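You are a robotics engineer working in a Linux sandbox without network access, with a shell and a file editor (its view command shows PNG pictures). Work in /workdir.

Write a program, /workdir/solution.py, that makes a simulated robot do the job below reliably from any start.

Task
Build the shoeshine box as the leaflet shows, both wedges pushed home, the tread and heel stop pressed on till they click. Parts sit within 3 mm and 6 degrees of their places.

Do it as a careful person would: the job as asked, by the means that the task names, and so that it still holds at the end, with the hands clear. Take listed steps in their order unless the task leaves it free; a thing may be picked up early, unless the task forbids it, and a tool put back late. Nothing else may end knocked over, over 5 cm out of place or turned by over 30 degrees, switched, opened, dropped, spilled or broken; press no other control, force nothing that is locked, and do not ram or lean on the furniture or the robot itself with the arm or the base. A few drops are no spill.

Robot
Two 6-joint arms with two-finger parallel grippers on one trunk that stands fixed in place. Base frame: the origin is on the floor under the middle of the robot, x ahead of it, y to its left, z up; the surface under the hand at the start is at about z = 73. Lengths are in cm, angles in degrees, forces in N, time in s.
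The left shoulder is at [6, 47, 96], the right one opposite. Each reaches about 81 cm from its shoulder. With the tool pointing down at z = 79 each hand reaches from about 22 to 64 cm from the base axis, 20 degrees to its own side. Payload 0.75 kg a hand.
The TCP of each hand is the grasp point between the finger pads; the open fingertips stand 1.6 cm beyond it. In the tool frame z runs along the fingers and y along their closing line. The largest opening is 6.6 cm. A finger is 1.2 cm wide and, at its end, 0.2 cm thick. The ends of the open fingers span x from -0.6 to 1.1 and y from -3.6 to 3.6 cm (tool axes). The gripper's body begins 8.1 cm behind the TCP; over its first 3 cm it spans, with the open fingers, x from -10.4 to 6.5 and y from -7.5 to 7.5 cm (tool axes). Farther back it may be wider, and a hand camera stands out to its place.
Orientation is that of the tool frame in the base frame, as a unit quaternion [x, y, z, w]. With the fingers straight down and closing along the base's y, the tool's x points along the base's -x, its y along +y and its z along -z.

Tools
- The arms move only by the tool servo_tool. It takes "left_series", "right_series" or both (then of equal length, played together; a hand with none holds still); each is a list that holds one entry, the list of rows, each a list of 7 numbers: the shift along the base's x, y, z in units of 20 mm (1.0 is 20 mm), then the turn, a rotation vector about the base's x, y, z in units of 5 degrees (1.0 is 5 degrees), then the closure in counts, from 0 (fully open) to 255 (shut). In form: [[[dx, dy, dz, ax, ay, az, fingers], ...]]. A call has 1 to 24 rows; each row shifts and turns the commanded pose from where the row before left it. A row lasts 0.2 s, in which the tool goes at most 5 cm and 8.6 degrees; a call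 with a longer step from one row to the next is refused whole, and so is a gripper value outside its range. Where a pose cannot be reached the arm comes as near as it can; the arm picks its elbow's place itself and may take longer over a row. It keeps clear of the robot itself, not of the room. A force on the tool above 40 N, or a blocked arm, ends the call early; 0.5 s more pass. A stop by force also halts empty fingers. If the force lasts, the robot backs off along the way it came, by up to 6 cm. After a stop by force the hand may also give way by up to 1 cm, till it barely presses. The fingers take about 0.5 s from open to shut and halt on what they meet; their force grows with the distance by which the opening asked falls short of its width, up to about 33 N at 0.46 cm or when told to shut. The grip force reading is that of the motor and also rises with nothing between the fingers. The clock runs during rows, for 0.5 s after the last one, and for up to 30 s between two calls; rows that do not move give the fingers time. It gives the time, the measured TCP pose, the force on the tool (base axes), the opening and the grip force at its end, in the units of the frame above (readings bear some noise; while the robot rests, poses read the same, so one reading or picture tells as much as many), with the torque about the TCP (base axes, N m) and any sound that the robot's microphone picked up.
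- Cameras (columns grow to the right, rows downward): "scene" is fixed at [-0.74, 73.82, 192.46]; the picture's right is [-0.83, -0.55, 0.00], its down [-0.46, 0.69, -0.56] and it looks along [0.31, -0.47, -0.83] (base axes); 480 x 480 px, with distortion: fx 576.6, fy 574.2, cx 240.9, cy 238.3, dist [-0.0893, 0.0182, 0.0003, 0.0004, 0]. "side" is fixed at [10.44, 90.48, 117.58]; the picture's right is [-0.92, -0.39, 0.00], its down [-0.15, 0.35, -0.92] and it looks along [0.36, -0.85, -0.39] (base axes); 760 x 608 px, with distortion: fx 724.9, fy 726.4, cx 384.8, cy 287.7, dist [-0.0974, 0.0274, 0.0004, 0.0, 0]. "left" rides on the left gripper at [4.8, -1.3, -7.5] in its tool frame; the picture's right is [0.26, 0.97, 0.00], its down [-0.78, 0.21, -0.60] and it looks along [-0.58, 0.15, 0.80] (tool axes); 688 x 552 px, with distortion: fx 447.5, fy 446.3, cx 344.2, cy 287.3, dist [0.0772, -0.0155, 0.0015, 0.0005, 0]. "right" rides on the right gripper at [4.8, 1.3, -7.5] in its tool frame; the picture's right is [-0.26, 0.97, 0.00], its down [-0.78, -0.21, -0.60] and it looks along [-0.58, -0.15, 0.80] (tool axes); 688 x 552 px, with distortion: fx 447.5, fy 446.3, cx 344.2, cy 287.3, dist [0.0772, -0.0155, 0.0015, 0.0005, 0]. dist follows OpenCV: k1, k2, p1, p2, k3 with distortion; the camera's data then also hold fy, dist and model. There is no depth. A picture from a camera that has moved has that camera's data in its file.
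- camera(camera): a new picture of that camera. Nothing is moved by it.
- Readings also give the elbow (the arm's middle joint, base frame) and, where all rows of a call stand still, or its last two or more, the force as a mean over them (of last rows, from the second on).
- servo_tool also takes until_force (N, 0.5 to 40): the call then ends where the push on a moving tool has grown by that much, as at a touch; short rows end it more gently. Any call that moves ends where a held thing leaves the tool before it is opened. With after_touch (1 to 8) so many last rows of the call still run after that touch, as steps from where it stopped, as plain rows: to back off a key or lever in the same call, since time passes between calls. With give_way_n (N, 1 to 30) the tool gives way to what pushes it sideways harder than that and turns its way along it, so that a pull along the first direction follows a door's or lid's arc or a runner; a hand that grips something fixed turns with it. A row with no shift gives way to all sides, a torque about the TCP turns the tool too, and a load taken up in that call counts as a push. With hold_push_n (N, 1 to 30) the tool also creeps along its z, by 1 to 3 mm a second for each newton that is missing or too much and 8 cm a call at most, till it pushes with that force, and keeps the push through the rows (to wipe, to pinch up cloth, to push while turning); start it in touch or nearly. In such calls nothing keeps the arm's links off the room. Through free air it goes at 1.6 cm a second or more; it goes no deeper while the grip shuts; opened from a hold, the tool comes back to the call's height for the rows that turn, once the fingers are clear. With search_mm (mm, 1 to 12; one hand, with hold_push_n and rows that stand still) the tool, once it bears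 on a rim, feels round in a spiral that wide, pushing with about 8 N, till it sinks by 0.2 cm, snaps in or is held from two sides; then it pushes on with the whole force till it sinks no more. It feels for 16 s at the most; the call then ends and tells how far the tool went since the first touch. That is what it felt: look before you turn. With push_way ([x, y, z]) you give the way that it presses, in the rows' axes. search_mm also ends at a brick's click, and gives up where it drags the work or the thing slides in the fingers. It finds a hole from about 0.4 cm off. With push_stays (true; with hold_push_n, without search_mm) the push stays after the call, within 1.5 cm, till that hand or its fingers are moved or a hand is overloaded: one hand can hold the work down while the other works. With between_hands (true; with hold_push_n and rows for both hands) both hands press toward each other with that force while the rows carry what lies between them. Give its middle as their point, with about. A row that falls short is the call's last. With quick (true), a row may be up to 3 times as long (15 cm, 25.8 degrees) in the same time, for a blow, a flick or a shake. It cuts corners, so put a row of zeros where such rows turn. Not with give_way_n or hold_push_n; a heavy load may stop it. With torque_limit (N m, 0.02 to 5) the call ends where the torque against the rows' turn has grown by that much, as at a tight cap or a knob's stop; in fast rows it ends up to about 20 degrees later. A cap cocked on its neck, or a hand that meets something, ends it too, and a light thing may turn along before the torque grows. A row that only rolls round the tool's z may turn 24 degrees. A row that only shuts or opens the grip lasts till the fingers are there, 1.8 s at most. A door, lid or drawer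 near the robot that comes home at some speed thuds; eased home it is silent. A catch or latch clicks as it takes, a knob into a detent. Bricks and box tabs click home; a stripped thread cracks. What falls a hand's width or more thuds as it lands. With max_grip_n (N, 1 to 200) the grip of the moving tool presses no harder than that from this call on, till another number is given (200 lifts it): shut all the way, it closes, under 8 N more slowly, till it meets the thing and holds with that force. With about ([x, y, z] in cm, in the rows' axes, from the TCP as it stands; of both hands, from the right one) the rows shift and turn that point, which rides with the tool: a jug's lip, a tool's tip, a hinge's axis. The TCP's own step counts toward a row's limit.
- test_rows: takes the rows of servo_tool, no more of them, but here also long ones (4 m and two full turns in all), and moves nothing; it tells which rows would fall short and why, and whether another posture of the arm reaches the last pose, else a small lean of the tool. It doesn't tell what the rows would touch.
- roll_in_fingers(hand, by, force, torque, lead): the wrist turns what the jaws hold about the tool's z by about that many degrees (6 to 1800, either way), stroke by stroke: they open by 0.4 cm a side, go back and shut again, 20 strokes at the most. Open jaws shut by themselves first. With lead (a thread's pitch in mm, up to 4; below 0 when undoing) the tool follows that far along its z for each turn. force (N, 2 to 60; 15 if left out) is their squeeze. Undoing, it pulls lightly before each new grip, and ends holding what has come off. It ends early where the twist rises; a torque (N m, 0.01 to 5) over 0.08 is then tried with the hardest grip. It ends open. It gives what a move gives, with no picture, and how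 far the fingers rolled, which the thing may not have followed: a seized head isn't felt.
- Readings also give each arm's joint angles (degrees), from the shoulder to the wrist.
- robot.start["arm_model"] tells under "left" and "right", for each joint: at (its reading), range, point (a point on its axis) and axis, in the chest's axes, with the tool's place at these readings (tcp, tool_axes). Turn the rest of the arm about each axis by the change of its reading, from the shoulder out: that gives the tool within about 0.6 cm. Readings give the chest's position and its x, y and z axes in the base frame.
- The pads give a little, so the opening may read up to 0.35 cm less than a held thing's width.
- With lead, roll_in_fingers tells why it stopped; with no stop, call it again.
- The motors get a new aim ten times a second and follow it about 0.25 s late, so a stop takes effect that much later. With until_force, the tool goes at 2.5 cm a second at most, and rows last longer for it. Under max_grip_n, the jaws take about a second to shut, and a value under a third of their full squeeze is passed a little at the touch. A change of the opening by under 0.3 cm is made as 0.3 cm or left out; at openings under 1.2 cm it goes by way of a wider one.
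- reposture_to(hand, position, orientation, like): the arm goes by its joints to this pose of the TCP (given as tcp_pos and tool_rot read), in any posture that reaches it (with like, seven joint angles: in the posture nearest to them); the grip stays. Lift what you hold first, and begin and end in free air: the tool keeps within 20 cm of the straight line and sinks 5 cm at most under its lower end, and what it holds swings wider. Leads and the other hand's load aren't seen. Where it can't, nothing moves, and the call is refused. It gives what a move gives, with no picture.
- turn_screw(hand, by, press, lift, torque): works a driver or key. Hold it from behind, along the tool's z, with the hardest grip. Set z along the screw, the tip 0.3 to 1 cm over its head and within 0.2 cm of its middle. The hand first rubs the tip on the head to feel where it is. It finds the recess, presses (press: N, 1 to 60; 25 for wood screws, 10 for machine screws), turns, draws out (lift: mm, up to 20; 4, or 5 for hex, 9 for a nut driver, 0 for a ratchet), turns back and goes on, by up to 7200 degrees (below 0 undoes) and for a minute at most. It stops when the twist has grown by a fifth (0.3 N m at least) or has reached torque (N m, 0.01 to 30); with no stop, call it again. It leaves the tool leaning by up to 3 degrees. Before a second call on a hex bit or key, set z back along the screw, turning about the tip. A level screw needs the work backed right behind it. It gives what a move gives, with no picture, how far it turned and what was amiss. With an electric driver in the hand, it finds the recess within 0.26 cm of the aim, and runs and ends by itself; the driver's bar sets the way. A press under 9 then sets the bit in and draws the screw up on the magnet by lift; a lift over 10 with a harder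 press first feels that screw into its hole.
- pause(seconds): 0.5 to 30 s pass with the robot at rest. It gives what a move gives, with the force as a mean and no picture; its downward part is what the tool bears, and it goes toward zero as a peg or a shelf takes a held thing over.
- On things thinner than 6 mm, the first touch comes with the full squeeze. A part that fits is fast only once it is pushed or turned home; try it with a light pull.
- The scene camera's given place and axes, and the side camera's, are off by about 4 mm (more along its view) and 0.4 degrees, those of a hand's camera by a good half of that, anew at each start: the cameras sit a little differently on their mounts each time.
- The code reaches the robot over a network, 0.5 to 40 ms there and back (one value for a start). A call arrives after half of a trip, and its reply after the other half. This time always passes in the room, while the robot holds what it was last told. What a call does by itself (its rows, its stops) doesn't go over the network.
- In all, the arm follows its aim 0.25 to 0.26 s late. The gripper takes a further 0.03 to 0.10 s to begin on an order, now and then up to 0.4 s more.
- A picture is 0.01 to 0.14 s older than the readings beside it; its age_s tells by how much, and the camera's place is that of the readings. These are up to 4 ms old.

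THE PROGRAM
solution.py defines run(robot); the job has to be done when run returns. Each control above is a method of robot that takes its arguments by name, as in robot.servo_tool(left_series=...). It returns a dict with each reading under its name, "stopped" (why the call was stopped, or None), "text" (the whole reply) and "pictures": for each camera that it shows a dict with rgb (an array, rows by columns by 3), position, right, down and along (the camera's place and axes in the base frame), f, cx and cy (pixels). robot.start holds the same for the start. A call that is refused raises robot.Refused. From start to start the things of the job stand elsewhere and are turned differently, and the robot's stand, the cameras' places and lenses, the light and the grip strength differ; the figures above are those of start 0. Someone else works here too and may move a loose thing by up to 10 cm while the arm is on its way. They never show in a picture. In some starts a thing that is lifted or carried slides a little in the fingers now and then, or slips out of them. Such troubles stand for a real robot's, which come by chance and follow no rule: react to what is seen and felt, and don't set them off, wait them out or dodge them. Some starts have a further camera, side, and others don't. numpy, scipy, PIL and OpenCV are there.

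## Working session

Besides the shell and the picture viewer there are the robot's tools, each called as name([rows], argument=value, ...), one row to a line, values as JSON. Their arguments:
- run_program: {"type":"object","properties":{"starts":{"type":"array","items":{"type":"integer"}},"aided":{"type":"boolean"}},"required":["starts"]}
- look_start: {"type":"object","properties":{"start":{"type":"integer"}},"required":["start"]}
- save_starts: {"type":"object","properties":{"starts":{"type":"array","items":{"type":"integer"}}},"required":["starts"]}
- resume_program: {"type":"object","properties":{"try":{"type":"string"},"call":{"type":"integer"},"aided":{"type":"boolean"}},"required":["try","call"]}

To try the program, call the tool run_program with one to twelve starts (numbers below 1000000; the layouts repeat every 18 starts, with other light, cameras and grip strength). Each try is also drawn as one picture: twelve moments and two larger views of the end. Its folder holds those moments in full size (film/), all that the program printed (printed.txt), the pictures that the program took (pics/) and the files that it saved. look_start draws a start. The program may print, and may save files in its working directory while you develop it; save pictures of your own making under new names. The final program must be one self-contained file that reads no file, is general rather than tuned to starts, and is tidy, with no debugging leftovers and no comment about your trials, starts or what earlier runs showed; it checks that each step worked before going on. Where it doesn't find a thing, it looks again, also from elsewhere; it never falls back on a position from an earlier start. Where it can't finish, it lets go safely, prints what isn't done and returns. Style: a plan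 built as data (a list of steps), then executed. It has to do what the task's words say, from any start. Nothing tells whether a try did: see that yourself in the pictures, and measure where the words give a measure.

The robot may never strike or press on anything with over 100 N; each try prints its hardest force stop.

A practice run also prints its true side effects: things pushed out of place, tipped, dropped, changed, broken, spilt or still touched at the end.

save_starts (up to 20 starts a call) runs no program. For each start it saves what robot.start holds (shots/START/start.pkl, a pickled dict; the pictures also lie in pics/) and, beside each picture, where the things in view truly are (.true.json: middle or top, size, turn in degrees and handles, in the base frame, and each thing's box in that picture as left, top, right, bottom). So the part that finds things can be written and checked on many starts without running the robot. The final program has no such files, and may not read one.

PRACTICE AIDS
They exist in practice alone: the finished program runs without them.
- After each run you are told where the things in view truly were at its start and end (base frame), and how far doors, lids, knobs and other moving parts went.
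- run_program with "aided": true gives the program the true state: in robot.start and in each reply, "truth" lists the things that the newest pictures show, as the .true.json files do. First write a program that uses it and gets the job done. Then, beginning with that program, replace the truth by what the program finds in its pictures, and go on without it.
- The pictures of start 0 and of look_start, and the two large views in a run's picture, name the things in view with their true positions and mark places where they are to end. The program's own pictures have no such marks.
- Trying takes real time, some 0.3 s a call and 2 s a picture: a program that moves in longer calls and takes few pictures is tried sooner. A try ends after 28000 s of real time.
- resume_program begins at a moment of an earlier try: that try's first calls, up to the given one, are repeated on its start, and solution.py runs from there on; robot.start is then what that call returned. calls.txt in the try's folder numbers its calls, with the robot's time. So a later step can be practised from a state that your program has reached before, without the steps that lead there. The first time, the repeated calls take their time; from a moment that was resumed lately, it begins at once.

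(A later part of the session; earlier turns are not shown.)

```bash
cd /workdir && cat src/60_assembly.py
```

```text
# ---------------------------------------------------------------- the box and its joints

SEATS = {
    FLOOR: [at()],
    END: [at(-11.5, 0, 1.7, 90), at(11.5, 0, 1.7, 90)],
    SIDE: [at(0, -6.2, 1.7), at(0, 6.2, 1.7)],
    DIVIDER: [at(-3.8, 0, 1.7, 90), at(3.8, 0, 1.7, 90)],
    BRIDGE: [at(0, 0, 15.2)],
    WEDGE: [at(12, 0, 16.6, 180), at(-12, 0, 16.6)],
    PILLAR: [at(5, 0, 16.6), at(-5, 0, 16.6)],
    FOOTREST: [at(0, 0, 20.0)],
    TREAD: [at(5, 0, 21.2)],
    HEEL: [at(-7.6, 0, 21.2, 90)],
}


@dataclass
class Joint:
    """How a kind of part goes in: onto which kind, touching it where, and along which way of its own.

    Counted back along that way from the seat, it hovers at clear, meets its mate at entry and is let go at rest.
    """
    onto: Kind
    touches: list
    clear: float
    entry: float
    rest: float = 0.0
    spare: float = 0.3
    way: np.ndarray = field(default_factory=lambda: -Z)


JOINTS = {
    END: Joint(FLOOR, [(3.5, 0, 0), (-3.5, 0, 0)], 3.2, 1.2),
    SIDE: Joint(END, [(11.5, 0, 3.5), (-11.5, 0, 3.5)], 9.0, 3.5),
    DIVIDER: Joint(SIDE, [(6.2, 0, 3.5), (-6.2, 0, 3.5)], 9.0, 3.5),
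    BRIDGE: Joint(END, [(11.5, 0, 4.0), (-11.5, 0, 4.0)], 6.3, 4.2),
    WEDGE: Joint(END, [(0.5, 0, 0.5)], 4.7, 2.9, 0.4, 1.0, X),
    PILLAR: Joint(BRIDGE, [(0, 0, 0)], 3.1, 1.1),
    FOOTREST: Joint(PILLAR, [(5, 0, 0.5), (-5, 0, 0.5)], 4.3, 1.1),
    TREAD: Joint(FOOTREST, [(2.2, 0, 0), (-2.2, 0, 0)], 2.8, 0.8, spare=0.6),
    HEEL: Joint(FOOTREST, [(1.3, 0, 0), (-1.3, 0, 0)], 2.8, 0.8, spare=0.6),
}


def mates(shop, kind, seat):
    """For each touch of a part in this seat, the part of the box that it touches there."""
    built = [thing for thing in shop.box if thing.kind is JOINTS[kind].onto]
    return [min(built, key=lambda thing: np.linalg.norm(thing.seat[:3, 3] - point))
            for point in carry(seat, JOINTS[kind].touches)]


def target(shop, kind, seat):
    """The pose in which a part fits its mates as they truly stand."""
    touches, met = carry(seat, JOINTS[kind].touches), mates(shop, kind, seat)
    frames = [mate.pose @ inverse(mate.seat) for mate in met]
    points = np.array([carry(pose, point) for pose, point in zip(frames, touches)])
    yaw = heading(frames[0])
    if met[0] is not met[-1]:
        is_now, should = (np.degrees(np.arctan2(*(p[0] - p[1])[1::-1])) for p in (points, touches))
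        yaw = is_now - should
    return frame(place=points.mean(0)) @ at(yaw=yaw) @ frame(place=-touches.mean(0)) @ seat


def drawn_back(kind, pose, far):
    """A part's pose so far before its seat. One that slides in sideways is kept a little above its bed."""
    way = JOINTS[kind].way
    return pose @ frame(place=-far * way + (1 + way[2]) * np.clip(0.1 * (far - 0.3), 0, 0.25) * Z)


def approach(kind, pose):
    """Where a part that belongs in a pose is let go, and the shifts from there that it passes on the way."""
    joint = JOINTS[kind]
    rest, *before = (drawn_back(kind, pose, far) for far in (joint.rest, joint.entry, joint.clear))
    return rest, [stop[:3, 3] - rest[:3, 3] for stop in before]


def beside(kind, pose, goal):
    """How far each touch of a part lies from its place, in the part's axes."""
    return (carry(pose, JOINTS[kind].touches) - carry(goal, JOINTS[kind].touches)) @ goal[:3, :3]


def sits(kind, off):
    """Whether a part is far enough in. For a wedge, which is still to be pushed home, its tip is enough."""
    joint = JOINTS[kind]
    far = joint.entry - 0.4 if kind is WEDGE else joint.rest + joint.spare
    return (np.abs(off) < 0.35 + np.abs(joint.way) * (far - 0.35)).all()


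def seated(shop, seat):
    return next((thing for thing in shop.box if thing.seat is seat), None)


# ---------------------------------------------------------------- getting the floor to where both hands can work

def foreseen(shop, part):
    """Where a loose part will go, its shifts on the way, and the things that will stand around by then."""
    kind, earlier = part.kind, list(SEATS)[:list(SEATS).index(part.kind)]
    free = [shop.site @ seat for seat in SEATS[kind] if not seated(shop, seat)]
    alike = sorted(shop.loose(kind), key=lambda thing: -thing.middle[1])
    pose = sorted(free, key=lambda pose: -pose[1, 3])[min(alike.index(part), len(free) - 1)]
    built = [Thing(other, shop.site @ seat) for other in earlier for seat in SEATS[other]]
    return *approach(kind, pose), built + [thing for thing in shop.scene.but(part) if thing.kind not in earlier]


def move_aside(shop, part, waiting=()):
    note("move aside", part.kind.name, part.middle)
    fetch(shop, part, *foreseen(shop, part), waiting)


def drags(start, site):
    """Ways to slide the floor to a site, as equally many poses each: turning early, late, and either way round."""
    steps, ways = np.linspace(0, 1, 13), []
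    swing = wrapped(heading(site) - heading(start), 180)
    angles = [swing, swing - 180 * np.sign(swing)] if abs(swing) > 70 else [swing]
    for angle, early in itertools.product(angles, (0.5, 0.1, 0.9)):
        turned, moved = (np.interp(steps, (0, 0.5, 1), (0, share, 1)) for share in (early, 1 - early))
        places = start[:2, 3] + moved[:, None] * (site - start)[:2, 3]
        ways.append(at(*places.T, TABLE, heading(start) + turned * angle))
    return np.array(ways)


def best_drag(shop, way, things):
    """The cost, arm and grasp for sliding the floor along a way by the strip beyond a slot, and how far that goes."""
    best, own = (np.inf, None, None, 0), np.array([grasp.cost for grasp in STRIP_GRASPS])
    for arm in shop.arms:
        kept = np.argsort(hold_costs(shop.scene, arm, STRIP_GRASPS, way[:1], [], things)[0] + own)[:40]
        choices = [STRIP_GRASPS[g] for g in kept]
        along = np.maximum.accumulate(hold_costs(shop.scene, arm, choices, way[::2], [], things)) + own[kept]
        costs = (along + 3 * np.arange(len(along))[::-1, None])[2:]
        last, g = np.unravel_index(costs.argmin(), costs.shape)
        best = min(best, (costs[last, g], arm, choices[g], 2 * last + 5), key=cheapness)
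    return best


def bridge_lane(shop, site):
    """The best place for the bridge to wait, between the site and the robot."""
    fixed, x = table_plan(shop.scene.of(RACK, TRAY, SIDE)), max(27.3, shop.scene.surroundings.edge + 3.3)

    def cost(lane):
        hit = [part for part in shop.loose(*SMALL_KINDS, FOOTREST) if gap_between([part], [lane]) < 1]
        return (abs(lane.middle[1] - site[1, 3]) / 4 + 20 * max(1.5 - fixed(lane.skin).min(), 0)
                + sum(part.kind.reach / 2 for part in hit))

    return min((Thing(BRIDGE, at(x, y, TABLE, 90)) for y in site[1, 3] + np.arange(-12, 13)), key=cost)


def choose_site(shop, bother):
    """Picks the place for the box, for easy reach and with few parts in the way. Returns the floor's way there.

    The bother is the cost of moving the floor at all.
    """
    floor, surroundings = shop.needed(FLOOR)[0], shop.scene.surroundings
    solid = shop.scene.of(RACK, TRAY, SIDE, DIVIDER, END)
    fixed, rim, options = table_plan(solid), FLOOR.skin[FLOOR.skin[:, 2] > 1][::4], []
    loose = [(part.kind, part.skin[::len(part.kind.skin) // 40 + 1])
             for part in shop.loose(*SMALL_KINDS, BRIDGE, FOOTREST)]
    nearest = max(41, surroundings.edge + 16.8)
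    grid = itertools.product(np.arange(nearest, 50), np.arange(-4, 9), (86, 91, 96))
    for x, y, yaw in [(*floor.pose[:2, 3], heading(floor.pose) % 180), *grid]:
        ways = drags(floor.pose, at(x, y, TABLE, yaw))
        points = carry(ways, rim)
        tight = np.minimum(fixed(points), surroundings.distance(points) + 0.5).min(2)
        costs = (((x - 38) / 2.7) ** 2 + ((y - 2.5) / 2.7) ** 2 + ((yaw - 91) / 5) ** 2
                 + max(0.8 * (x - 43) - y, 0) ** 2 + 2 * np.maximum(2 - tight[:, -1], 0) ** 2
                 + bother * bool(options) + 0.1 * np.arange(len(ways))
                 + 40 * np.maximum(np.minimum(tight[:, 0] - 0.3, 1.0) - tight.min(1), 0))
        evicts = np.zeros(len(ways), bool)
        for kind, skin in loose:
            gaps = (np.abs(carry(inverse(ways), skin)[..., :2]) - FLOOR.half[:2]).max(-1).min(-1)
            crowded = (gaps.min(1) < np.minimum(gaps[:, 0] - 0.2, 0.8)) | (gaps[:, -1] < 1.2)
            if kind is BRIDGE:
                evicts = crowded = crowded | (np.abs(carry(inverse(ways[0, -1]), skin.mean(0))[:2]) < (19, 13.2)).all()
                into_lane = np.maximum(nearest - 9.7 - points[..., 0].min((1, 2)), 0)
                costs = costs + crowded * (2.5 + 40 * into_lane + 40 * (x < nearest))
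            costs = costs + 1.5 * crowded
        options += zip(costs, ways, evicts)
    best = (np.inf,)
    for cost, way, evicts in sorted(options, key=cheapness)[:25]:
        if cost < best[0] - 1:
            moves = apart(way[0], way[-1])[0] + apart(way[0], way[-1])[1] > 1.5
            best = min(best, (cost + (best_drag(shop, way, solid)[0] if moves else 0), way, evicts), key=cheapness)
    if np.isinf(best[0]):
        raise Trouble("no hand can drag the floor")
    cost, way, evicts = best
    shop.site = at(*way[-1, :2, 3], TABLE, heading(way[-1]) % 180)
    shop.reserved = [Thing(FLOOR, pose) for pose in way] + [bridge_lane(shop, shop.site)] * int(evicts)
    note("site", cost, shop.site[:2, 3], heading(shop.site), "from", floor.pose[:2, 3], heading(floor.pose), "to", heading(way[-1]), evicts)
    return way


def in_the_way(shop, cleared):
    """The next loose part that has to be moved before the floor goes to its site, if any."""
    swept, now = table_plan(shop.reserved[1:]), table_plan(shop.reserved[:1])
    for part in shop.loose(*SMALL_KINDS) + shop.loose(FOOTREST):
        gap = swept(part.skin).min()
        if gap < max(min(0.7, now(part.skin).min() - 0.3), 0.1):
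            return part
        if gap < 10 and part not in cleared and part.kind is not FOOTREST:
            cleared.append(part)
            later = taking_cost(shop, part, foreseen(shop, part)[2])
            if later > min(taking_cost(shop, part, shop.scene.but(part)), 30) + 3:
                return part
    bridge, evicted = shop.needed(BRIDGE)[0], shop.reserved[-1].kind is BRIDGE
    if evicted and (bridge not in cleared or table_plan(shop.reserved[1:-1])(bridge.skin).min() < 0.1):
        cleared.append(bridge)
        return bridge
    return None


def drag(shop, floor, way):
    cost, arm, grasp, count = best_drag(shop, way, shop.scene.but(floor))
    if np.isinf(cost):
        near = sorted(shop.loose(*SMALL_KINDS), key=lambda part: table_plan(shop.reserved)(part.middle))
        if not near:
            raise Trouble("no hand can drag the floor")
        return move_aside(shop, near[0])
    note(" drag", arm.side, cost, count, (floor.pose @ grasp.pose)[:3, 2:].T.ravel())
    shop.reach_for(arm, floor, grasp)
    tools = np.vstack([between(a, b, 0.6, 2) for a, b in zip(way, way[1:count])]) @ inverse(way[0]) @ arm.tool
    try:
        shop.rig.follow(arm, arm.solve(tools), dwell=2)
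        lag = (tools[-1] - arm.tool)[:3, 3] * (1, 1, 0)
        shop.rig.slide(arm, shifted(tools[-1], lag.clip(-2, 2)), 0.4)
        shop.rig.slide(arm, arm.tool)
    finally:
        shop.let_go(arm)
        floor.pose = at(*floor.pose[:2, 3], TABLE, heading(floor.pose))
    shop.inspect(floor, 7)


def lay_floor(shop):
    """Clears a site that both hands reach well and drags the floor there."""
    floor, bridge, cleared, bother = shop.needed(FLOOR)[0], shop.needed(BRIDGE)[0], [], 3
    empty_hands(shop)
    shop.inspect(floor)
    for _ in range(16):
        way = choose_site(shop, bother)
        if taking_cost(shop, bridge, []) > AWKWARD:
            shop.inspect(bridge)
            loosen(shop, bridge)
        elif part := in_the_way(shop, cleared):
            move_aside(shop, part)
        elif sum(apart(way[0], way[-1])) > 1.5:
            drag(shop, floor, way)
            bother *= 1.6
        else:
            floor.pose, floor.seat, shop.reserved = shop.site, SEATS[FLOOR][0], []
            return
    raise Trouble("the floor does not get to its site")


# ---------------------------------------------------------------- putting parts into their seats

DITHER = np.array([(0, 0), (0, 0), (1, 0), (-1, 0), (0, 1), (0, -1), (1, 1), (-1, -1), (1, -1), (-1, 1)]) * 0.1


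def measure_box(shop, views, own=(), groups=(), shift=0.25):
    """Measures the box as a whole, and then some of its parts each on its own."""
    whole = Group([thing for thing in shop.box if not any(thing in group.things for group in groups)],
                  lying(shift, 3 * shift, 0.05, 0.1))
    shop.measure(views, [whole, *groups])
    if shop.has_moved(views, whole, lying(1.5, 5, 0.01, 0.01)):
        shop.measure(views, [whole, *groups])
    if whole.support < 0.35:
        raise Trouble("the box is not where it was")
    singles = [Group([thing], lying(0.06, 0.4, 0.04, 0.3)) for thing in own]
    shop.measure(views, singles + [Group(g.things, g.spread / 3) for g in groups], 4)


class Insertion:
    """Guides the part that an arm holds into its seat, while the other hand watches."""

    def __init__(self, shop, arm, seat):
        self.shop, self.rig, self.arm, self.seat, self.part = shop, shop.rig, arm, seat, arm.held
        self.kind, self.joint, self.eye = arm.held.kind, JOINTS[arm.held.kind], shop.rig.other(arm)
        self.mates, self.aside = list(dict.fromkeys(mates(shop, self.kind, seat))), np.zeros(3)

    @property
    def goal(self):
        return target(self.shop, self.kind, self.seat)

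    @property
    def tip(self):
        return carry(self.part.pose, np.mean(self.joint.touches, 0))

    @property
    def lefts(self):
        """How far each touch of the part still is from its place."""
        return -beside(self.kind, self.part.pose, self.goal) @ self.joint.way

    @property
    def left(self):
        return self.lefts.mean()

    @property
    def off(self):
        """How far the part's touches lie beside their way."""
        return beside(self.kind, self.part.pose, drawn_back(self.kind, self.goal, self.left))

    def tool_at(self, far):
        return drawn_back(self.kind, self.goal, far) @ frame(place=self.aside) @ inverse(self.arm.grasp)

    def hover(self, far):
        return self.tool_at(far)

    def dip(self):
        """Goes a little way into the mouth, and deeper if that leaves a doubt. Says whether the part has gone in."""
        for depth, surely_out, surely_in in ((0.5, 0.12, 0.33), (0.78, 0.45, 0.45)):
            self.rig.slide(self.arm, self.tool_at(self.joint.entry - depth), 0.2)
            sunk = self.joint.entry - self.left
            note("  dip", depth, sunk)
            if not surely_out < sunk < surely_in:
                return sunk >= surely_in

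    def draw_back(self, far):
        self.rig.slide(self.arm, shifted(self.arm.tool, (self.left - far) * self.goal[:3, :3] @ self.joint.way), 0.5)

    def watch(self, views, count, shift):
        shop, arm = self.shop, self.arm
        shop.check_grip(arm)
        mouth = carry(drawn_back(self.kind, self.goal, self.joint.entry), np.mean(self.joint.touches, 0))
        last = self.tool_at(self.joint.rest)
        views = shop.look(self.eye, [self.part, *self.mates], mouth, count, [*views, shop.picture(arm)],
                          spared=arm.solve(np.array([last, backed(last)])))
        held = shop.in_hand(arm, shift, 12 * shift)
        measure_box(shop, views, self.mates, [held], shift)
        if shop.has_slid(arm, views, held.support):
            measure_box(shop, views, self.mates, [shop.in_hand(arm, 0.1, 1.2)], shift)
        note("  seen", self.left, self.off.ravel())
        return views

    def astray(self, tool):
        """How far the part's touches lie beside where they would be with the tool in a pose."""
        off = beside(self.kind, self.part.pose, tool @ self.arm.grasp)
        return np.abs(off * (1 - np.abs(self.joint.way))).max()

    def enter(self):
        """Feels for the mouth of the joint, with a new look after each miss."""
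        arm, joint, near = self.arm, self.joint, self.joint.entry + 0.4
        views = self.watch([], 2, 0.22)
        self.rig.settle(arm, self.hover(joint.clear), self.tip, (0.15, 0.15, 0.3))
        for attempt, aside in enumerate(DITHER):
            self.aside = np.r_[aside, 0] if joint.way[2] else np.r_[0, aside]
            self.rig.settle(arm, self.hover(near), self.tip, (0.08, 0.08, 0.2), 0.8)
            earlier = [] if attempt else views
            self.watch([*earlier, self.shop.picture(self.eye)], 2 if attempt else 3, 0.12 if attempt else 0.08)
            if self.astray(self.hover(near)) > 0.06:
                self.rig.settle(arm, self.hover(near), self.tip, (0.05, 0.05, 0.2))
            note("  mouth", self.left, self.off.ravel())
            entered = self.dip()
            note("  pecked", self.left, self.off.ravel(), self.rig.reply[arm.side + "_wrist_force"])
            if entered and not self.caught() and self.push_in():
                return
            self.draw_back(near)
        raise Trouble(f"the {self.kind.name} does not go in")

    def caught(self):
        """Says whether a long part has gone in at one end only and swung in the fingers. That swing is taken back."""
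        if np.ptp(self.joint.touches, axis=0).max() < 9:
            return False
        self.watch([self.shop.picture(self.eye)], 0, 0.12)
        if np.ptp(self.lefts) < 0.35 or self.lefts.max() < self.joint.entry - 0.25:
            return False
        note("  CAUGHT", self.lefts)
        self.rig.slide(self.arm, self.tool_at(self.lefts.max()), 0.2)
        return True

    def push_in(self):
        """Pushes on in short steps, and says whether the part got to where it is let go."""
        stalls, rest = 0, self.joint.rest
        while self.left > rest + 0.06 and stalls < 2:
            before = self.left
            self.rig.slide(self.arm, self.tool_at(max(before - 0.9, rest - 0.25 - 0.2 * stalls)), 0.3)
            note("  pushed", self.left, self.off.ravel(), self.rig.reply[self.arm.side + "_wrist_force"])
            stalls += self.left > before - 0.1
        return self.left < rest + max(self.joint.spare, 0.4 * (self.joint.entry - rest))

    def run(self):
        """Puts the part in and lets it go. A hold that fails twice is not used again."""
        self.arm.tries += 1
        with self.shop.shunning(self.tool_at(self.joint.rest)) if self.arm.tries > 1 else nullcontext():
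            self.shop.travel(self.arm, self.hover(self.joint.clear))
            try:
                self.enter()
            except Trouble:
                self.draw_back(self.joint.clear)
                raise
        self.rig.slide(self.arm, self.arm.tool)
        self.part.seat = self.seat
        self.shop.let_go(self.arm)


class SlantedInsertion(Insertion):
    """An end board's tab has no lead-in across its thickness. So the board is held aslant, one edge of the tab
    is dipped into the slot and laid against its wall, and the board is raised upright along that wall."""

    SLANT, SLACK = 20, 0.33
    STOPS = [(0.2, 0.33, 1.0), (0.22, -0.1, 0.92), (0.4, -0.3, 0.75), (0.62, -0.45, 0.55)]

    def __init__(self, shop, arm, seat):
        super().__init__(shop, arm, seat)
        self.wall = min((1, -1), key=self.cost)

    def cost(self, wall):
        poses = np.array([self.slanted(wall, depth, self.SLACK, 1) for depth in (-2, 0.2)])
        costs = hold_costs(self.shop.scene, self.arm, [self.arm.hold], poses, [], self.shop.scene.but(self.part))
        return min(costs.max(), 2 * SHUNNED + strain(self.arm.solve(poses @ inverse(self.arm.grasp))).max())

    def slanted(self, wall, depth, slack, share):
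        """The board's pose with its tab so deep in the slot and so far from a wall, at a share of the whole slant."""
        over_wall = frame(turn(X, -wall * share * self.SLANT), self.aside + wall * (0.66 - slack) * Y)
        return self.goal @ over_wall @ at(0, -wall * 0.6, self.joint.entry - depth)

    def hover(self, far):
        return self.slanted(self.wall, self.joint.entry - far, self.SLACK, 1) @ inverse(self.arm.grasp)

    def dip(self):
        stops = [self.slanted(self.wall, *stop) @ inverse(self.arm.grasp) for stop in self.STOPS]
        self.rig.settle(self.arm, stops[0], self.tip, (0.15, 0.15, 0.08), 0.25, 2)
        note("  dipped", twist_to(stops[0] @ self.arm.grasp, self.part.pose))
        path = [self.rig.line(self.arm, end, 0.2, start) for start, end in zip(stops, stops[1:])]
        self.rig.follow(self.arm, np.vstack(path), dwell=2)
        return self.left < self.joint.entry - 0.2


def misfit(shop, part, count=2):
    """Looks at a part in the box, and returns for each of its touches how far that is from its place.

    If the part does not show, that is unknown, and the next look for it starts from its place.
    """
    joint, eye = JOINTS[part.kind], max(shop.arms, key=lambda arm: np.linalg.norm(arm.tool[:3, 3] - part.middle))
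    views = shop.look(eye, [part], part.middle, count, [shop.picture(arm) for arm in shop.arms])
    group = Group([part], spread(part.pose, 0.12 + 0.15 * np.abs(joint.way), np.full(3, 8 / max(part.kind.reach, 4))))
    measure_box(shop, views, groups=[group])
    goal = target(shop, part.kind, part.seat)
    off = beside(part.kind, part.pose, goal)
    note(" MISFIT", part.kind.name, off.ravel(), spin_of(goal[:3, :3].T @ part.pose[:3, :3]), group.support)
    if group.support < 0.42:
        part.pose, off = goal, off * np.nan
    return off


def litter(shop):
    """The loose parts that lie in or on the box, or where one of its parts belongs."""
    floor, held = shop.built(FLOOR)[0], [arm.held for arm in shop.arms]
    room, over = [Thing(kind, floor.pose @ seat) for kind in JOINTS for seat in SEATS[kind]], table_plan([floor])
    return [part for part in shop.loose() if part not in held and (
        over(part.middle) < 0 or gap_between([part], room) < (0.5 if part.skin[:, 2].min() > TABLE + 3 else -0.1))]


def mount(shop, kind, seat):
    """Takes a loose part of this kind and puts it into its seat, after clearing the box of what lies on it."""
    for part in litter(shop):
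        if part.kind is not kind:
            empty_hands(shop)
            move_aside(shop, part)
    pose, shifts = approach(kind, target(shop, kind, seat))
    arm = next((arm for arm in shop.arms if arm.held and arm.held.kind is kind and hold_costs(
        shop.scene, arm, [arm.hold], pose[None], shifts, shop.scene.but(arm.held)).max() < SHUNNED), None)
    if arm is None or litter(shop):
        empty_hands(shop)
        part = min(shop.needed(kind), key=lambda thing: min(best_transfer(shop, thing, pose, shifts).cost, 50)
                   + 0.05 * np.linalg.norm(thing.middle - pose[:3, 3]) - 60 * (thing in litter(shop)))
        fetch(shop, part, pose, shifts)
        arm = next(arm for arm in shop.arms if arm.held)
    empty_hands(shop, arm)
    part = arm.held
    (SlantedInsertion if kind is END else Insertion)(shop, arm, seat).run()
    if not sits(kind, misfit(shop, part)) and not sits(kind, misfit(shop, part, 3)):
        part.seat = None
        raise Trouble(f"the {kind.name} does not sit right")


def adopt(shop):
    """Counts those loose parts to the box that have fallen into their seats."""
    for kind, joint in JOINTS.items():
        for seat, part in itertools.product(SEATS[kind], shop.loose(kind)):
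            if len(shop.built(joint.onto)) == joint.onto.count and not seated(shop, seat) and part.seat is None:
                goal = target(shop, kind, seat)
                pose = min(part.pose @ kind.twins, key=lambda twin: apart(twin, goal)[1])
                held = any(arm.held is part for arm in shop.arms)
                if not held and apart(pose, goal)[1] < 10 and sits(kind, beside(kind, pose, goal)):
                    part.pose, part.seat = pose, seat
```

```bash
cd /workdir && cat src/70_plan.py; sed -n '/^def fetch/,/^def [a-z_]*(.*$/p' src/55_making_room.py | head -80; grep -n "^def \|^class " src/55_making_room.py src/40_planning.py; python /tmp/t2.py 036_start152 55 100
```

```text
# ---------------------------------------------------------------- the plan

@dataclass
class Step:
    name: str
    do: callable
    done: callable


def mounting(kind):
    return [Step(f"put in the {kind.name}" + f" no. {k + 1}" * (kind.count > 1),
                 lambda shop, seat=seat: mount(shop, kind, seat),
                 lambda shop, seat=seat: seated(shop, seat)) for k, seat in enumerate(SEATS[kind])]


def pressing(name, do, *kinds):
    count = sum(kind.count for kind in kinds)
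    return Step(name, do, lambda shop: sum(part.home for part in shop.built(*kinds)) == count)


PLAN = [
    Step("find the kit", Workshop.first_survey, lambda shop: shop.scene.surroundings),
    Step("lay the floor ready", lay_floor, lambda shop: shop.box),
    *mounting(END),
    *mounting(SIDE),
    *mounting(DIVIDER),
    *mounting(BRIDGE),
    *mounting(WEDGE),
    pressing("push the wedges home", drive_wedges, WEDGE),
    *mounting(PILLAR),
    *mounting(FOOTREST),
    *mounting(TREAD),
    *mounting(HEEL),
    pressing("press on the tread and the heel stop", click_on, TREAD, HEEL),
]
PATIENCE = 8


def execute(shop):
    """Does the first step that is not done, again and again. After trouble it takes stock and tries anew."""
    failures, last = dict.fromkeys([step.name for step in PLAN], 0), None
    while step := next((step for step in PLAN if not step.done(shop)), None):
        checkpoint(shop, step.name)
        try:
            if last and shop.scene.surroundings:
                shop.take_stock(getattr(last, "missing", None))
                adopt(shop)
            else:
                step.do(shop)
            last = None
        except (Trouble, ValueError, IndexError, cv2.error) as trouble:
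            print(f"{step.name}: {trouble}")
            note(traceback.format_exc(-4))
            failures[step.name], last = failures[step.name] + 1, trouble
            if failures[step.name] > PATIENCE:
                return


def withdraw(shop):
    """Puts down whatever is still held, and takes the hands away."""
    for arm in shop.arms * 2:
        with suppress(Trouble):
            if arm.held and not arm.slipped:
                put_away(shop, arm)
        with suppress(Trouble):
            shop.park(arm)


def run(robot):
    shop = Workshop(robot)
    try:
        execute(shop)
    finally:
        withdraw(shop)
    for step in PLAN:
        if not step.done(shop):
            print("not done:", step.name)
def fetch(shop, part, pose, shifts, then=None, waiting=()):
    """Uncovers a part and moves it about till a hand holds it with a grasp that can bring it to a pose.

    Given the things that will stand around then, the part is only put in a good place for that.
    """
    if part in waiting:
        raise Trouble(f"the {part.kind.name} is hemmed in")
    for other in lying_on(shop, part):
        move_aside(shop, other, (*waiting, part))
    shop.inspect(part)
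    draw_rack_out(shop, part)
    for moves in range(7):
        direct = Transfer() if then else best_transfer(shop, part, pose, shifts)
        if direct.cost < EASY_ENOUGH:
            return pick_up(shop, part, direct, pose)
        cost, transfer, place, settled = best_stop(shop, part, pose, shifts, then or shop.scene.but(part), waiting)
        note(" direct", direct.cost, "stop", cost, place is not None and place[:3, 3])
        if part.kind in (END, SIDE, DIVIDER) and not then and cost > EASY_ENOUGH:
            whole, first, second = best_relay(shop, part, pose, shifts)
            note(" relaying", whole)
            if whole < min(direct.cost, cost + 4):
                return relay(shop, part, first, second, pose)
        if direct.cost < cost + 4:
            return pick_up(shop, part, direct, pose)
        if not transfer:
            loosen(shop, part, waiting)
            continue
        pick_up(shop, part, transfer, place)
        shop.set_down(transfer.arm, place)
        part.pose = settled
        shop.inspect(part, 3)
        if then and (cost < HOPELESS or moves > 1):
            return None
    raise Trouble(f"no grasp takes the {part.kind.name} where it has to go")
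src/55_making_room.py:16:def transfer_costs(shop, arm, kind, pose, shifts, things, choices=None):
src/55_making_room.py:24:class Transfer:
src/55_making_room.py:33:def best_transfer(shop, part, pose, shifts, around=None):
src/55_making_room.py:50:def rename(arm, end, pose):
src/55_making_room.py:56:def pick_up(shop, part, transfer, pose):
src/55_making_room.py:64:def best_relay(shop, part, pose, shifts):
src/55_making_room.py:101:def relay(shop, part, first, second, pose):
src/55_making_room.py:108:def gap_between(things, others):
src/55_making_room.py:113:def free_places(shop, part):
src/55_making_room.py:142:def rough_costs(shop, kind, places, leg):
src/55_making_room.py:154:def detour_costs(shop, kind, places, settled, costs, leg):
src/55_making_room.py:172:def best_stop(shop, part, pose, shifts, then, waiting):
src/55_making_room.py:210:def put_away(shop, arm):
src/55_making_room.py:230:def empty_hands(shop, but=None):
src/55_making_room.py:236:def first_touch(part, point, way):
src/55_making_room.py:241:def best_rake(shop, part):
src/55_making_room.py:275:def rake(shop, part, arm, pose, coming, shift):
src/55_making_room.py:293:def lying_on(shop, thing):
src/55_making_room.py:298:def taking_cost(shop, part, around):
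src/55_making_room.py:303:def hindrance(shop, part, waiting):
src/55_making_room.py:316:def loosen(shop, part, waiting=()):
src/55_making_room.py:330:def draw_rack_out(shop, part):
src/55_making_room.py:348:def fetch(shop, part, pose, shifts, then=None, waiting=()):
src/40_planning.py:11:class Grasp:
src/40_planning.py:19:def pointing(way, closing, pad, lowest=None):
src/40_planning.py:29:def grasps(closing, width, pads, lowest=None, leans=LEANS, gap=0.8, cost=0.0):
src/40_planning.py:36:def spaced(offsets, height, cost_per_cm):
src/40_planning.py:40:def nipping(closing, width, middle, depth, cost=0.0):
src/40_planning.py:46:def laid_over(height, choices, roll=90):
src/40_planning.py:51:def by_strips(width, middle, along, gap):
src/40_planning.py:57:def by_faces(thickness, half_width, offsets):
src/40_planning.py:101:def strain(q):
src/40_planning.py:107:def placed(poses, balls):
src/40_planning.py:112:def specks(points):
src/40_planning.py:116:def ball_gap(balls, others):
src/40_planning.py:121:def gap_to_base(arm, balls):
src/40_planning.py:126:def crowding(arm, q, opening):
src/40_planning.py:134:class Scene:
src/40_planning.py:176:def bulk(arm, q):
src/40_planning.py:186:def stepped(arm, stops, pace=1.0):
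src/40_planning.py:195:def way_out(arm, q, gaps, random):
src/40_planning.py:210:def route(scene, arm, goal, other):
src/40_planning.py:266:def backed(tool, far=4.5, rise=1.0):
src/40_planning.py:271:def tightness(gap, least):
src/40_planning.py:275:def hold_costs(scene, arm, choices, poses, shifts, things=None):
src/40_planning.py:298:def best_poke(scene, arm, part, point, way, shift, obstacle=None):
src/40_planning.py:326:def vantages(scene, arm, obstacle, point, distances):
src/40_planning.py:348:def telling(view, thing, things, pivot):
287
251l(79,21|95) 254l(57,24|102) 270l(38,-20|99) 272r(48,-18|86) 275r(59,-11|95) 284r(59,-11|95) 285l(38,-14|101) 288r(47,-14|88) 291r(75,-32|89) 296r(28,-10|91) 307r(36,-49|112) 311r(41,-43|112) 313r(50,-42|111) 315r(40,-9|108) 317r(45,-16|117) 319r(46,-4|112) 322r(43,-41|114) 324r(37,0|113) 326r(38,-12|116) 328r(27,-33|117) 330r(53,-34|115) 334l(26,34|104) 342l(14,38|95) 345l(12,74|86) 348l(26,31|95) 350l(27,42|112) 352l(78,49|96) 357l(26,-12|96) 360l(35,33|109) 363l(37,46|111) 367l(44,45|113) 369l(46,45|108) 371l(42,5|111) 373l(42,11|117) 375l(46,7|115) 378l(37,35|111) 380l(33,1|114) 382l(45,8|116) 384l(28,35|115) 386l(55,38|112) 389r(45,-52|110) 393r(45,-42|116) 395r(47,-37|109) 397r(44,-7|111) 399r(42,-14|113)
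```

```bash
cd /workdir && python /tmp/t2.py 036_start152 38 60; cat dev/pick.py; ls runs/036_start152/film; ls runs/036_start152/pics | sed -n 70,130p | tr '\n' ' '; sed -n 14,62p src/55_making_room.py; sed -n 326,347p src/55_making_room.py
```

```text
287
149r(38,9|96) 153r(10,8|96) 155r(35,0|80) 160r(44,5|88) 182r(32,0|88) 185r(49,-9|102) 187r(57,4|96) 190r(44,-17|87) 208r(30,20|88) 212r(58,5|96) 214r(54,-17|88) 217r(46,-17|87) 234r(29,20|88) 237r(57,-5|96) 240r(37,-9|96) 244l(57,23|98) 248l(61,-42|91) 251l(79,21|95) 254l(57,24|102) 270l(38,-20|99) 272r(48,-18|86) 275r(59,-11|95)
import sys,glob,os,cv2,numpy as np
run,cols,scale=sys.argv[1],int(sys.argv[2]),float(sys.argv[3]); ims=[]
for n in sys.argv[4:]:
    f=glob.glob(f'/workdir/runs/{run}/pics/{int(n):03d}_*.png')[0]
    im=cv2.resize(cv2.imread(f)[::-1,::-1].copy(),None,fx=scale,fy=scale,interpolation=cv2.INTER_AREA)
    cv2.putText(im,os.path.basename(f)[:-4],(3,16),0,0.55,(0,0,255),2); ims.append(im)
while len(ims)%cols: ims.append(ims[0]*0)
cv2.imwrite('/tmp/a.png',np.vstack([np.hstack(ims[k:k+cols]) for k in range(0,len(ims),cols)]))
00_0s.png
01_46s.png
02_108s.png
03_233s.png
04_336s.png
05_477s.png
06_750s.png
07_1070s.png
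08_1347s.png
09_1602s.png
10_1983s.png
11_2312s.png
113_right.png 115_right.json 115_right.png 118_right.json 118_right.png 122_right.json 122_right.png 125_right.json 125_right.png 128_right.json 128_right.png 133_right.json 133_right.png 143_right.json 143_right.png 149_right.json 149_right.png 153_right.json 153_right.png 155_right.json 155_right.png 160_right.json 160_right.png 182_right.json 182_right.png 185_right.json 185_right.png 187_right.json 187_right.png 190_right.json 190_right.png 208_right.json 208_right.png 212_right.json 212_right.png 214_right.json 214_right.png 217_right.json 217_right.png 234_right.json 234_right.png 237_right.json 237_right.png 240_right.json 240_right.png 244_left.json 244_left.png 248_left.json 248_left.png 251_left.json 251_left.png 254_left.json 254_left.png 270_left.json 270_left.png 272_right.json 272_right.png 275_right.json 275_right.png 284_right.json 284_right.png 

def transfer_costs(shop, arm, kind, pose, shifts, things, choices=None):
    """For each grasp, the cost of holding a part in a pose, and the twin of that pose in which it is least."""
    poses = pose @ kind.twins
    costs = hold_costs(shop.scene, arm, choices or GRASPS[kind], poses, shifts, things)
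    return costs.min(0), poses[costs.argmin(0)]


@dataclass
class Transfer:
    """A way to move a part: the poses in which the grasp takes it and gives it."""
    cost: float = np.inf
    arm: Arm = None
    grasp: Grasp = None
    start: np.ndarray = None
    end: np.ndarray = None


def best_transfer(shop, part, pose, shifts, around=None):
    """The cheapest way to bring a part to a pose, with these things around."""
    kind, best = part.kind, Transfer()
    around = shop.scene.but(part) if around is None else around
    legs = ((part.pose, [LIFT * Z], around + [part]), (pose, shifts, around + [Thing(kind, pose)]))
    for arm in shop.arms:
        rough = sum(transfer_costs(shop, arm, kind, p, s, None)[0] for p, s, _ in legs) + [g.cost for g in GRASPS[kind]]
        choices = [GRASPS[kind][k] for k in np.argsort(rough)[:2400 // len(kind.twins)] if rough[k] < best.cost]
        if choices:
            (taking, starts), (giving, ends) = (transfer_costs(shop, arm, kind, *leg, choices) for leg in legs)
            costs = taking + giving + [grasp.cost for grasp in choices]
            g = costs.argmin()
            if costs[g] < best.cost:
                best = Transfer(costs[g], arm, choices[g], starts[g], ends[g])
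    return best


def rename(arm, end, pose):
    """Counts the held part as that twin of itself which has this pose where it would have had the end pose."""
    twin = inverse(end) @ pose
    arm.held.pose, arm.grasp = arm.held.pose @ twin, arm.grasp @ twin


def pick_up(shop, part, transfer, pose):
    """Takes a part, so that the transfer ends with it in this pose."""
    part.pose = transfer.start
    note(" grasp", transfer.arm.side, part.kind.name, transfer.cost, transfer.grasp.width, (transfer.start @ transfer.grasp.pose)[:3, 2], (transfer.end @ transfer.grasp.pose)[:3, 2], transfer.arm.solve(transfer.end @ transfer.grasp.pose))
    shop.take(transfer.arm, part, transfer.grasp)
    rename(transfer.arm, transfer.end, pose)

    else:
        raise Trouble(f"no hand gets at the {part.kind.name}")


def draw_rack_out(shop, part):
    """Slides the rack a little, once at most, if a board in it stands too near the robot to be taken well."""
    rack = shop.scene.of(RACK)[0]
    way, riders = rack.pose[:3, 1], lying_on(shop, rack)
    shift = 3 * way
    if shop.rack_drawn or part not in riders or STAND.distance(part.skin).min() > 3.5:
        return
    moved, others = Thing(RACK, shifted(rack.pose, shift)), shop.scene.but(rack, *riders)
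    cheek = carry(rack.pose, np.array([0, CHEEKS[-8][0], 2.2]))
    pokes = [(*best_poke(shop.scene, arm, rack, cheek, way, shift), arm) for arm in shop.arms]
    cost, pose, arm = min(pokes, key=cheapness)
    note(" rack", cost, gap_between([moved], others))
    if np.isfinite(cost) and gap_between([moved], others) > 0.2:
        shop.rack_drawn = True
        rake(shop, rack, arm, pose, way, shift)
        shop.inspect(part, 3)
```

```bash
cd /workdir && awk '$1>=240 && $1<=312' runs/036_start152/calls.txt | tr '\n' ';' ; python dev/pick.py 036_start152 4 0.5 244 248 251 254 270 272 275 284 285 288 291 296 2>&1 | tail -2
```

```text
240 634.5 s servo_tool;241 635.8 s servo_tool;242 637.1 s servo_tool;243 638.4 s servo_tool;244 639.7 s servo_tool;245 641.5 s servo_tool;246 642.8 s servo_tool;247 642.8 s camera;248 642.8 s camera;249 648.9 s servo_tool;250 651.6 s servo_tool;251 651.6 s camera;252 657.1 s servo_tool;253 661.2 s servo_tool;254 661.2 s camera;255 666.6 s servo_tool;256 672.0 s servo_tool;257 672.7 s servo_tool;258 672.7 s camera;259 674.4 s servo_tool;260 675.7 s servo_tool;261 677.4 s servo_tool;262 681.8 s servo_tool;263 683.9 s servo_tool;264 690.2 s servo_tool;265 693.5 s servo_tool;266 698.9 s servo_tool;267 701.0 s servo_tool;268 703.6 s servo_tool;269 703.6 s camera;270 709.0 s servo_tool;271 710.9 s servo_tool;272 710.9 s camera;273 713.3 s servo_tool;274 713.3 s camera;275 716.6 s servo_tool;276 716.7 s camera;277 719.2 s servo_tool;278 719.2 s camera;279 722.0 s servo_tool;280 722.0 s camera;281 727.4 s servo_tool;282 729.8 s servo_tool;283 729.8 s camera;284 734.6 s servo_tool;285 734.6 s camera;286 738.3 s servo_tool;287 738.3 s camera;288 742.8 s servo_tool;289 742.8 s camera;290 746.0 s servo_tool;291 746.0 s camera;292 750.2 s servo_tool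;293 783.9 s servo_tool;294 783.9 s camera;295 785.7 s servo_tool;296 787.4 s servo_tool;297 788.5 s servo_tool;298 790.9 s servo_tool;299 795.7 s servo_tool;300 796.8 s servo_tool;301 796.8 s camera;302 802.3 s servo_tool;303 803.6 s servo_tool;304 803.6 s camera;305 809.3 s servo_tool;306 813.6 s servo_tool;307 813.6 s camera;308 822.2 s servo_tool;309 822.2 s camera;310 827.0 s servo_tool;311 827.0 s camera;312 832.4 s servo_tool;
```

View /tmp/a.png

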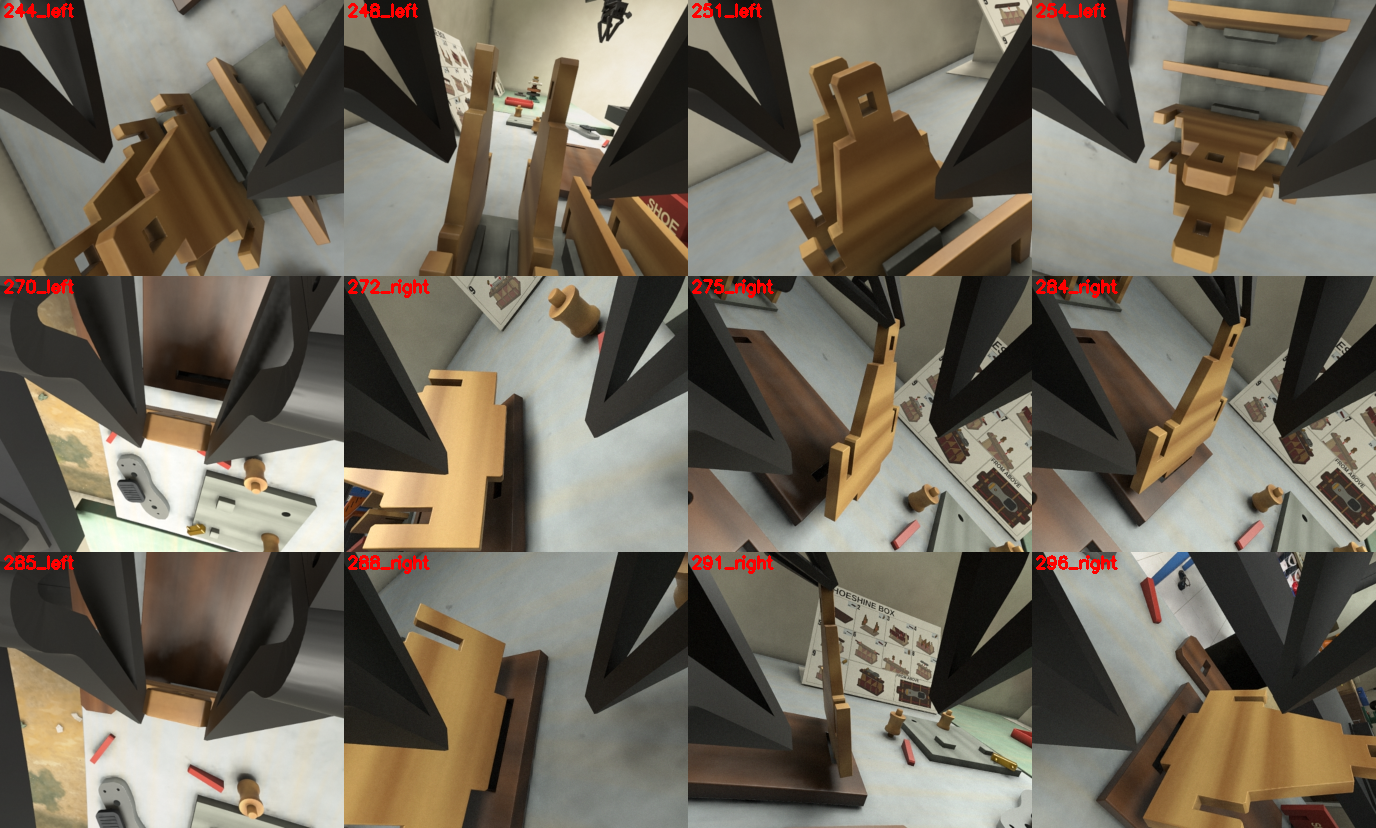

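```bash
cd /workdir && cat > /tmp/t5.py <<'E'
exec(open('/workdir/dev/clean.py').read())
run='036_start152'
np.set_printoptions(precision=1,suppress=True,linewidth=200)
for n in [n for n in numbers(run) if 240<n<390]:
    side,j=pic(run,n); axes=Rotation.from_matrix(np.c_[j['right'],j['down'],j['along']]).as_matrix()
    tool=frame(axes,j['position'])@inverse(mount_of(run,side)); q=Linkage(side).solve(tool)
    if side=='left': print(n,side,tool[:3,3],np.round(tool[:3,2],2).tolist(),np.round(tool[:3,1],2).tolist(),q,[ (k,j[k]) for k in j if k in('time','clock')])
print(j.keys())
E
timeout 100 python /tmp/t5.py; python dev/pick.py 036_start152 4 0.5 307 315 319 324 334 342 345 348 350 352 357 360 2>&1 | tail -2; awk '$1>=312 && $1<=400' runs/036_start152/calls.txt | tr '\n' ';'
```

```text
244 left [50.6 25.2 90. ] [0.59, 0.46, -0.66] [0.75, -0.6, 0.26] [ 43.4  29.   93.5 -56.2  63.1 -49.1] []
248 left [58.1 35.1 89.4] [-0.08, -0.67, -0.73] [0.99, -0.12, -0.01] [  -1.7   44.5   63.4   42.5   82.8 -108. ] []
251 left [49.8 30.4 90.6] [0.44, 0.02, -0.9] [0.58, 0.76, 0.3] [ 25.9  13.9 106.4 -20.1  38.   -0.8] []
254 left [52.1 28.6 94.5] [0.77, 0.01, -0.64] [0.07, -1.0, 0.06] [ 31.2  10.5 114.5 -70.2  25.8 -85.4] []
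270 left [43.8 -5.7 93.1] [-0.0, -0.96, -0.27] [-1.0, -0.01, 0.06] [41.5 42.9 78.  97.5 46.9 65.6] []
285 left [43.2 -6.1 93.9] [-0.03, -0.86, -0.51] [-1.0, 0.0, 0.04] [43.6 40.8 70.3 67.2 44.  93.5] []
334 left [27.3 32.  95.5] [-0.62, -0.08, -0.78] [-0.06, 1.0, -0.05] [ 21.6   7.4 110.3  17.8  97.2  20.9] []
342 left [33.3 33.9 89.7] [-0.78, -0.43, -0.45] [-0.62, 0.47, 0.63] [  5.9  31.4 100.1  31.8 104.7  70.7] []
345 left [27.1 24.  86.1] [-0.41, 0.73, -0.54] [-0.85, -0.1, 0.52] [ 52.1  40.   87.4  -7.6 109.4 134.8] []
348 left [30.8 39.4 88.1] [-0.58, -0.75, -0.33] [-0.64, 0.67, -0.38] [-11.4  29.2 115.7  38.5  97.9  -1.3] []
350 left [ 29.2  30.  104.4] [-0.47, -0.11, -0.87] [-0.53, 0.83, 0.18] [ 24.4   0.4  97.4  17.7 105.4  60.4] []
352 left [ 8.9 26.6 93.6] [0.49, 0.62, -0.61] [0.18, 0.61, 0.77] [102.    8.5 120.8 -21.   99.3  83.5] []
357 left [38.4 48.1 93.3] [-0.47, -0.53, -0.7] [0.88, -0.2, -0.44] [ -15.7   22.5   95.6   23.3  101.4 -112.9] []
360 left [ 26.4  44.2 101.1] [-0.29, -0.59, -0.76] [-0.2, 0.81, -0.55] [-18.9 -12.2 122.3  28.  100.  -15.4] []
363 left [ 32.   55.2 103.4] [-0.46, -0.37, -0.81] [0.02, 0.9, -0.43] [-24.1   5.8  95.1   9.8 113.9 -30.1] []
367 left [ 40.4  45.3 104.9] [0.5, 0.47, -0.73] [0.63, -0.78, -0.07] [  24.3  -15.6  119.2  -44.4   64.7 -103. ] []
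369 left [ 42.5  35.3 100.7] [0.66, 0.47, -0.58] [0.18, -0.86, -0.48] [  42.2   -2.4  119.8  -61.1   64.6 -110. ] []
371 left [ 39.2  11.6 102.4] [0.7, -0.18, -0.69] [-0.25, -0.97, 0.0] [  58.7    5.1  102.4  -44.7   45.4 -111.2] []
373 left [ 43.9  17.6 108.3] [0.57, -0.02, -0.82] [-0.01, -1.0, 0.02] [  47.5    6.3   84.6  -26.5   65.4 -126.7] []
375 left [ 47.2   8.8 106.2] [0.59, 0.08, -0.81] [-0.01, -0.99, -0.1] [  53.5   28.7   55.8  -32.    78.  -127.1] []
378 left [ 33.6  37.2 102.9] [-0.51, -0.08, -0.86] [0.18, 0.96, -0.19] [ 12.3   6.   93.9  11.2 108.9  -0.3] []
380 left [ 26.1   3.1 105.6] [-0.4, -0.11, -0.91] [0.13, 0.98, -0.17] [ 56.   31.7  48.   24.3 107.2  52.3] []
382 left [ 44.6   6.9 107.6] [-0.13, -0.54, -0.83] [-0.88, 0.45, -0.16] [35.4 32.4 45.9 30.9 87.8 98. ] []
384 left [ 27.8  35.9 107. ] [0.12, -0.6, -0.79] [-0.98, 0.03, -0.17] [ -2.7 -31.2 124.9  37.7  81.9  78.2] []
386 left [ 48.9  36.5 103.8] [0.28, -0.54, -0.8] [-0.93, 0.06, -0.36] [-0.3  3.9 97.4 36.5 65.  68.2] []
dict_keys(['position', 'right', 'down', 'along', 'f', 'cx', 'cy', 'fy', 'dist', 'model', 'age_s', 'rgb'])
312 832.4 s servo_tool;313 837.7 s servo_tool;314 838.8 s servo_tool;315 838.8 s camera;316 844.2 s servo_tool;317 844.9 s servo_tool;318 844.9 s camera;319 877.2 s servo_tool;320 879.8 s servo_tool;321 879.8 s camera;322 885.2 s servo_tool;323 887.3 s servo_tool;324 887.3 s camera;325 889.7 s servo_tool;326 889.7 s camera;327 893.1 s servo_tool;328 893.1 s camera;329 895.3 s servo_tool;330 895.3 s camera;331 897.9 s servo_tool;332 897.9 s camera;333 903.3 s servo_tool;334 905.4 s servo_tool;335 905.4 s camera;336 910.0 s servo_tool;337 910.0 s camera;338 913.4 s servo_tool;339 913.4 s camera;340 918.2 s servo_tool;341 918.2 s camera;342 921.4 s servo_tool;343 921.4 s camera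;344 925.5 s servo_tool;345 928.3 s servo_tool;346 928.3 s camera;347 933.7 s servo_tool;348 936.0 s servo_tool;349 936.0 s camera;350 938.6 s servo_tool;351 938.6 s camera;352 941.6 s servo_tool;353 941.6 s camera;354 943.8 s servo_tool;355 943.8 s camera;356 946.4 s servo_tool;357 946.4 s camera;358 951.8 s servo_tool;359 953.7 s servo_tool;360 953.7 s camera;361 958.0 s servo_tool;362 958.0 s camera;363 961.6 s servo_tool;364 961.6 s camera;365 966.4 s servo_tool;366 966.4 s camera;367 969.6 s servo_tool;368 969.6 s camera;369 973.8 s servo_tool;370 1007.1 s servo_tool;371 1007.1 s camera;372 1012.5 s servo_tool;373 1014.0 s servo_tool;374 1014.0 s camera;375 1019.2 s servo_tool;376 1019.2 s camera;377 1034.7 s servo_tool;378 1034.7 s camera;379 1039.7 s servo_tool;380 1039.7 s camera;381 1042.8 s servo_tool;382 1042.8 s camera;383 1046.4 s servo_tool;384 1046.4 s camera;385 1070.5 s servo_tool;386 1073.3 s servo_tool;387 1076.0 s servo_tool;388 1076.0 s camera;389 1081.4 s servo_tool;390 1083.5 s servo_tool;391 1083.5 s camera;392 1086.1 s servo_tool;393 1086.1 s camera;394 1088.9 s servo_tool;395 1088.9 s camera;396 1091.3 s servo_tool;397 1091.3 s camera;398 1093.8 s servo_tool;399 1093.8 s camera;400 1099.2 s servo_tool;
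```

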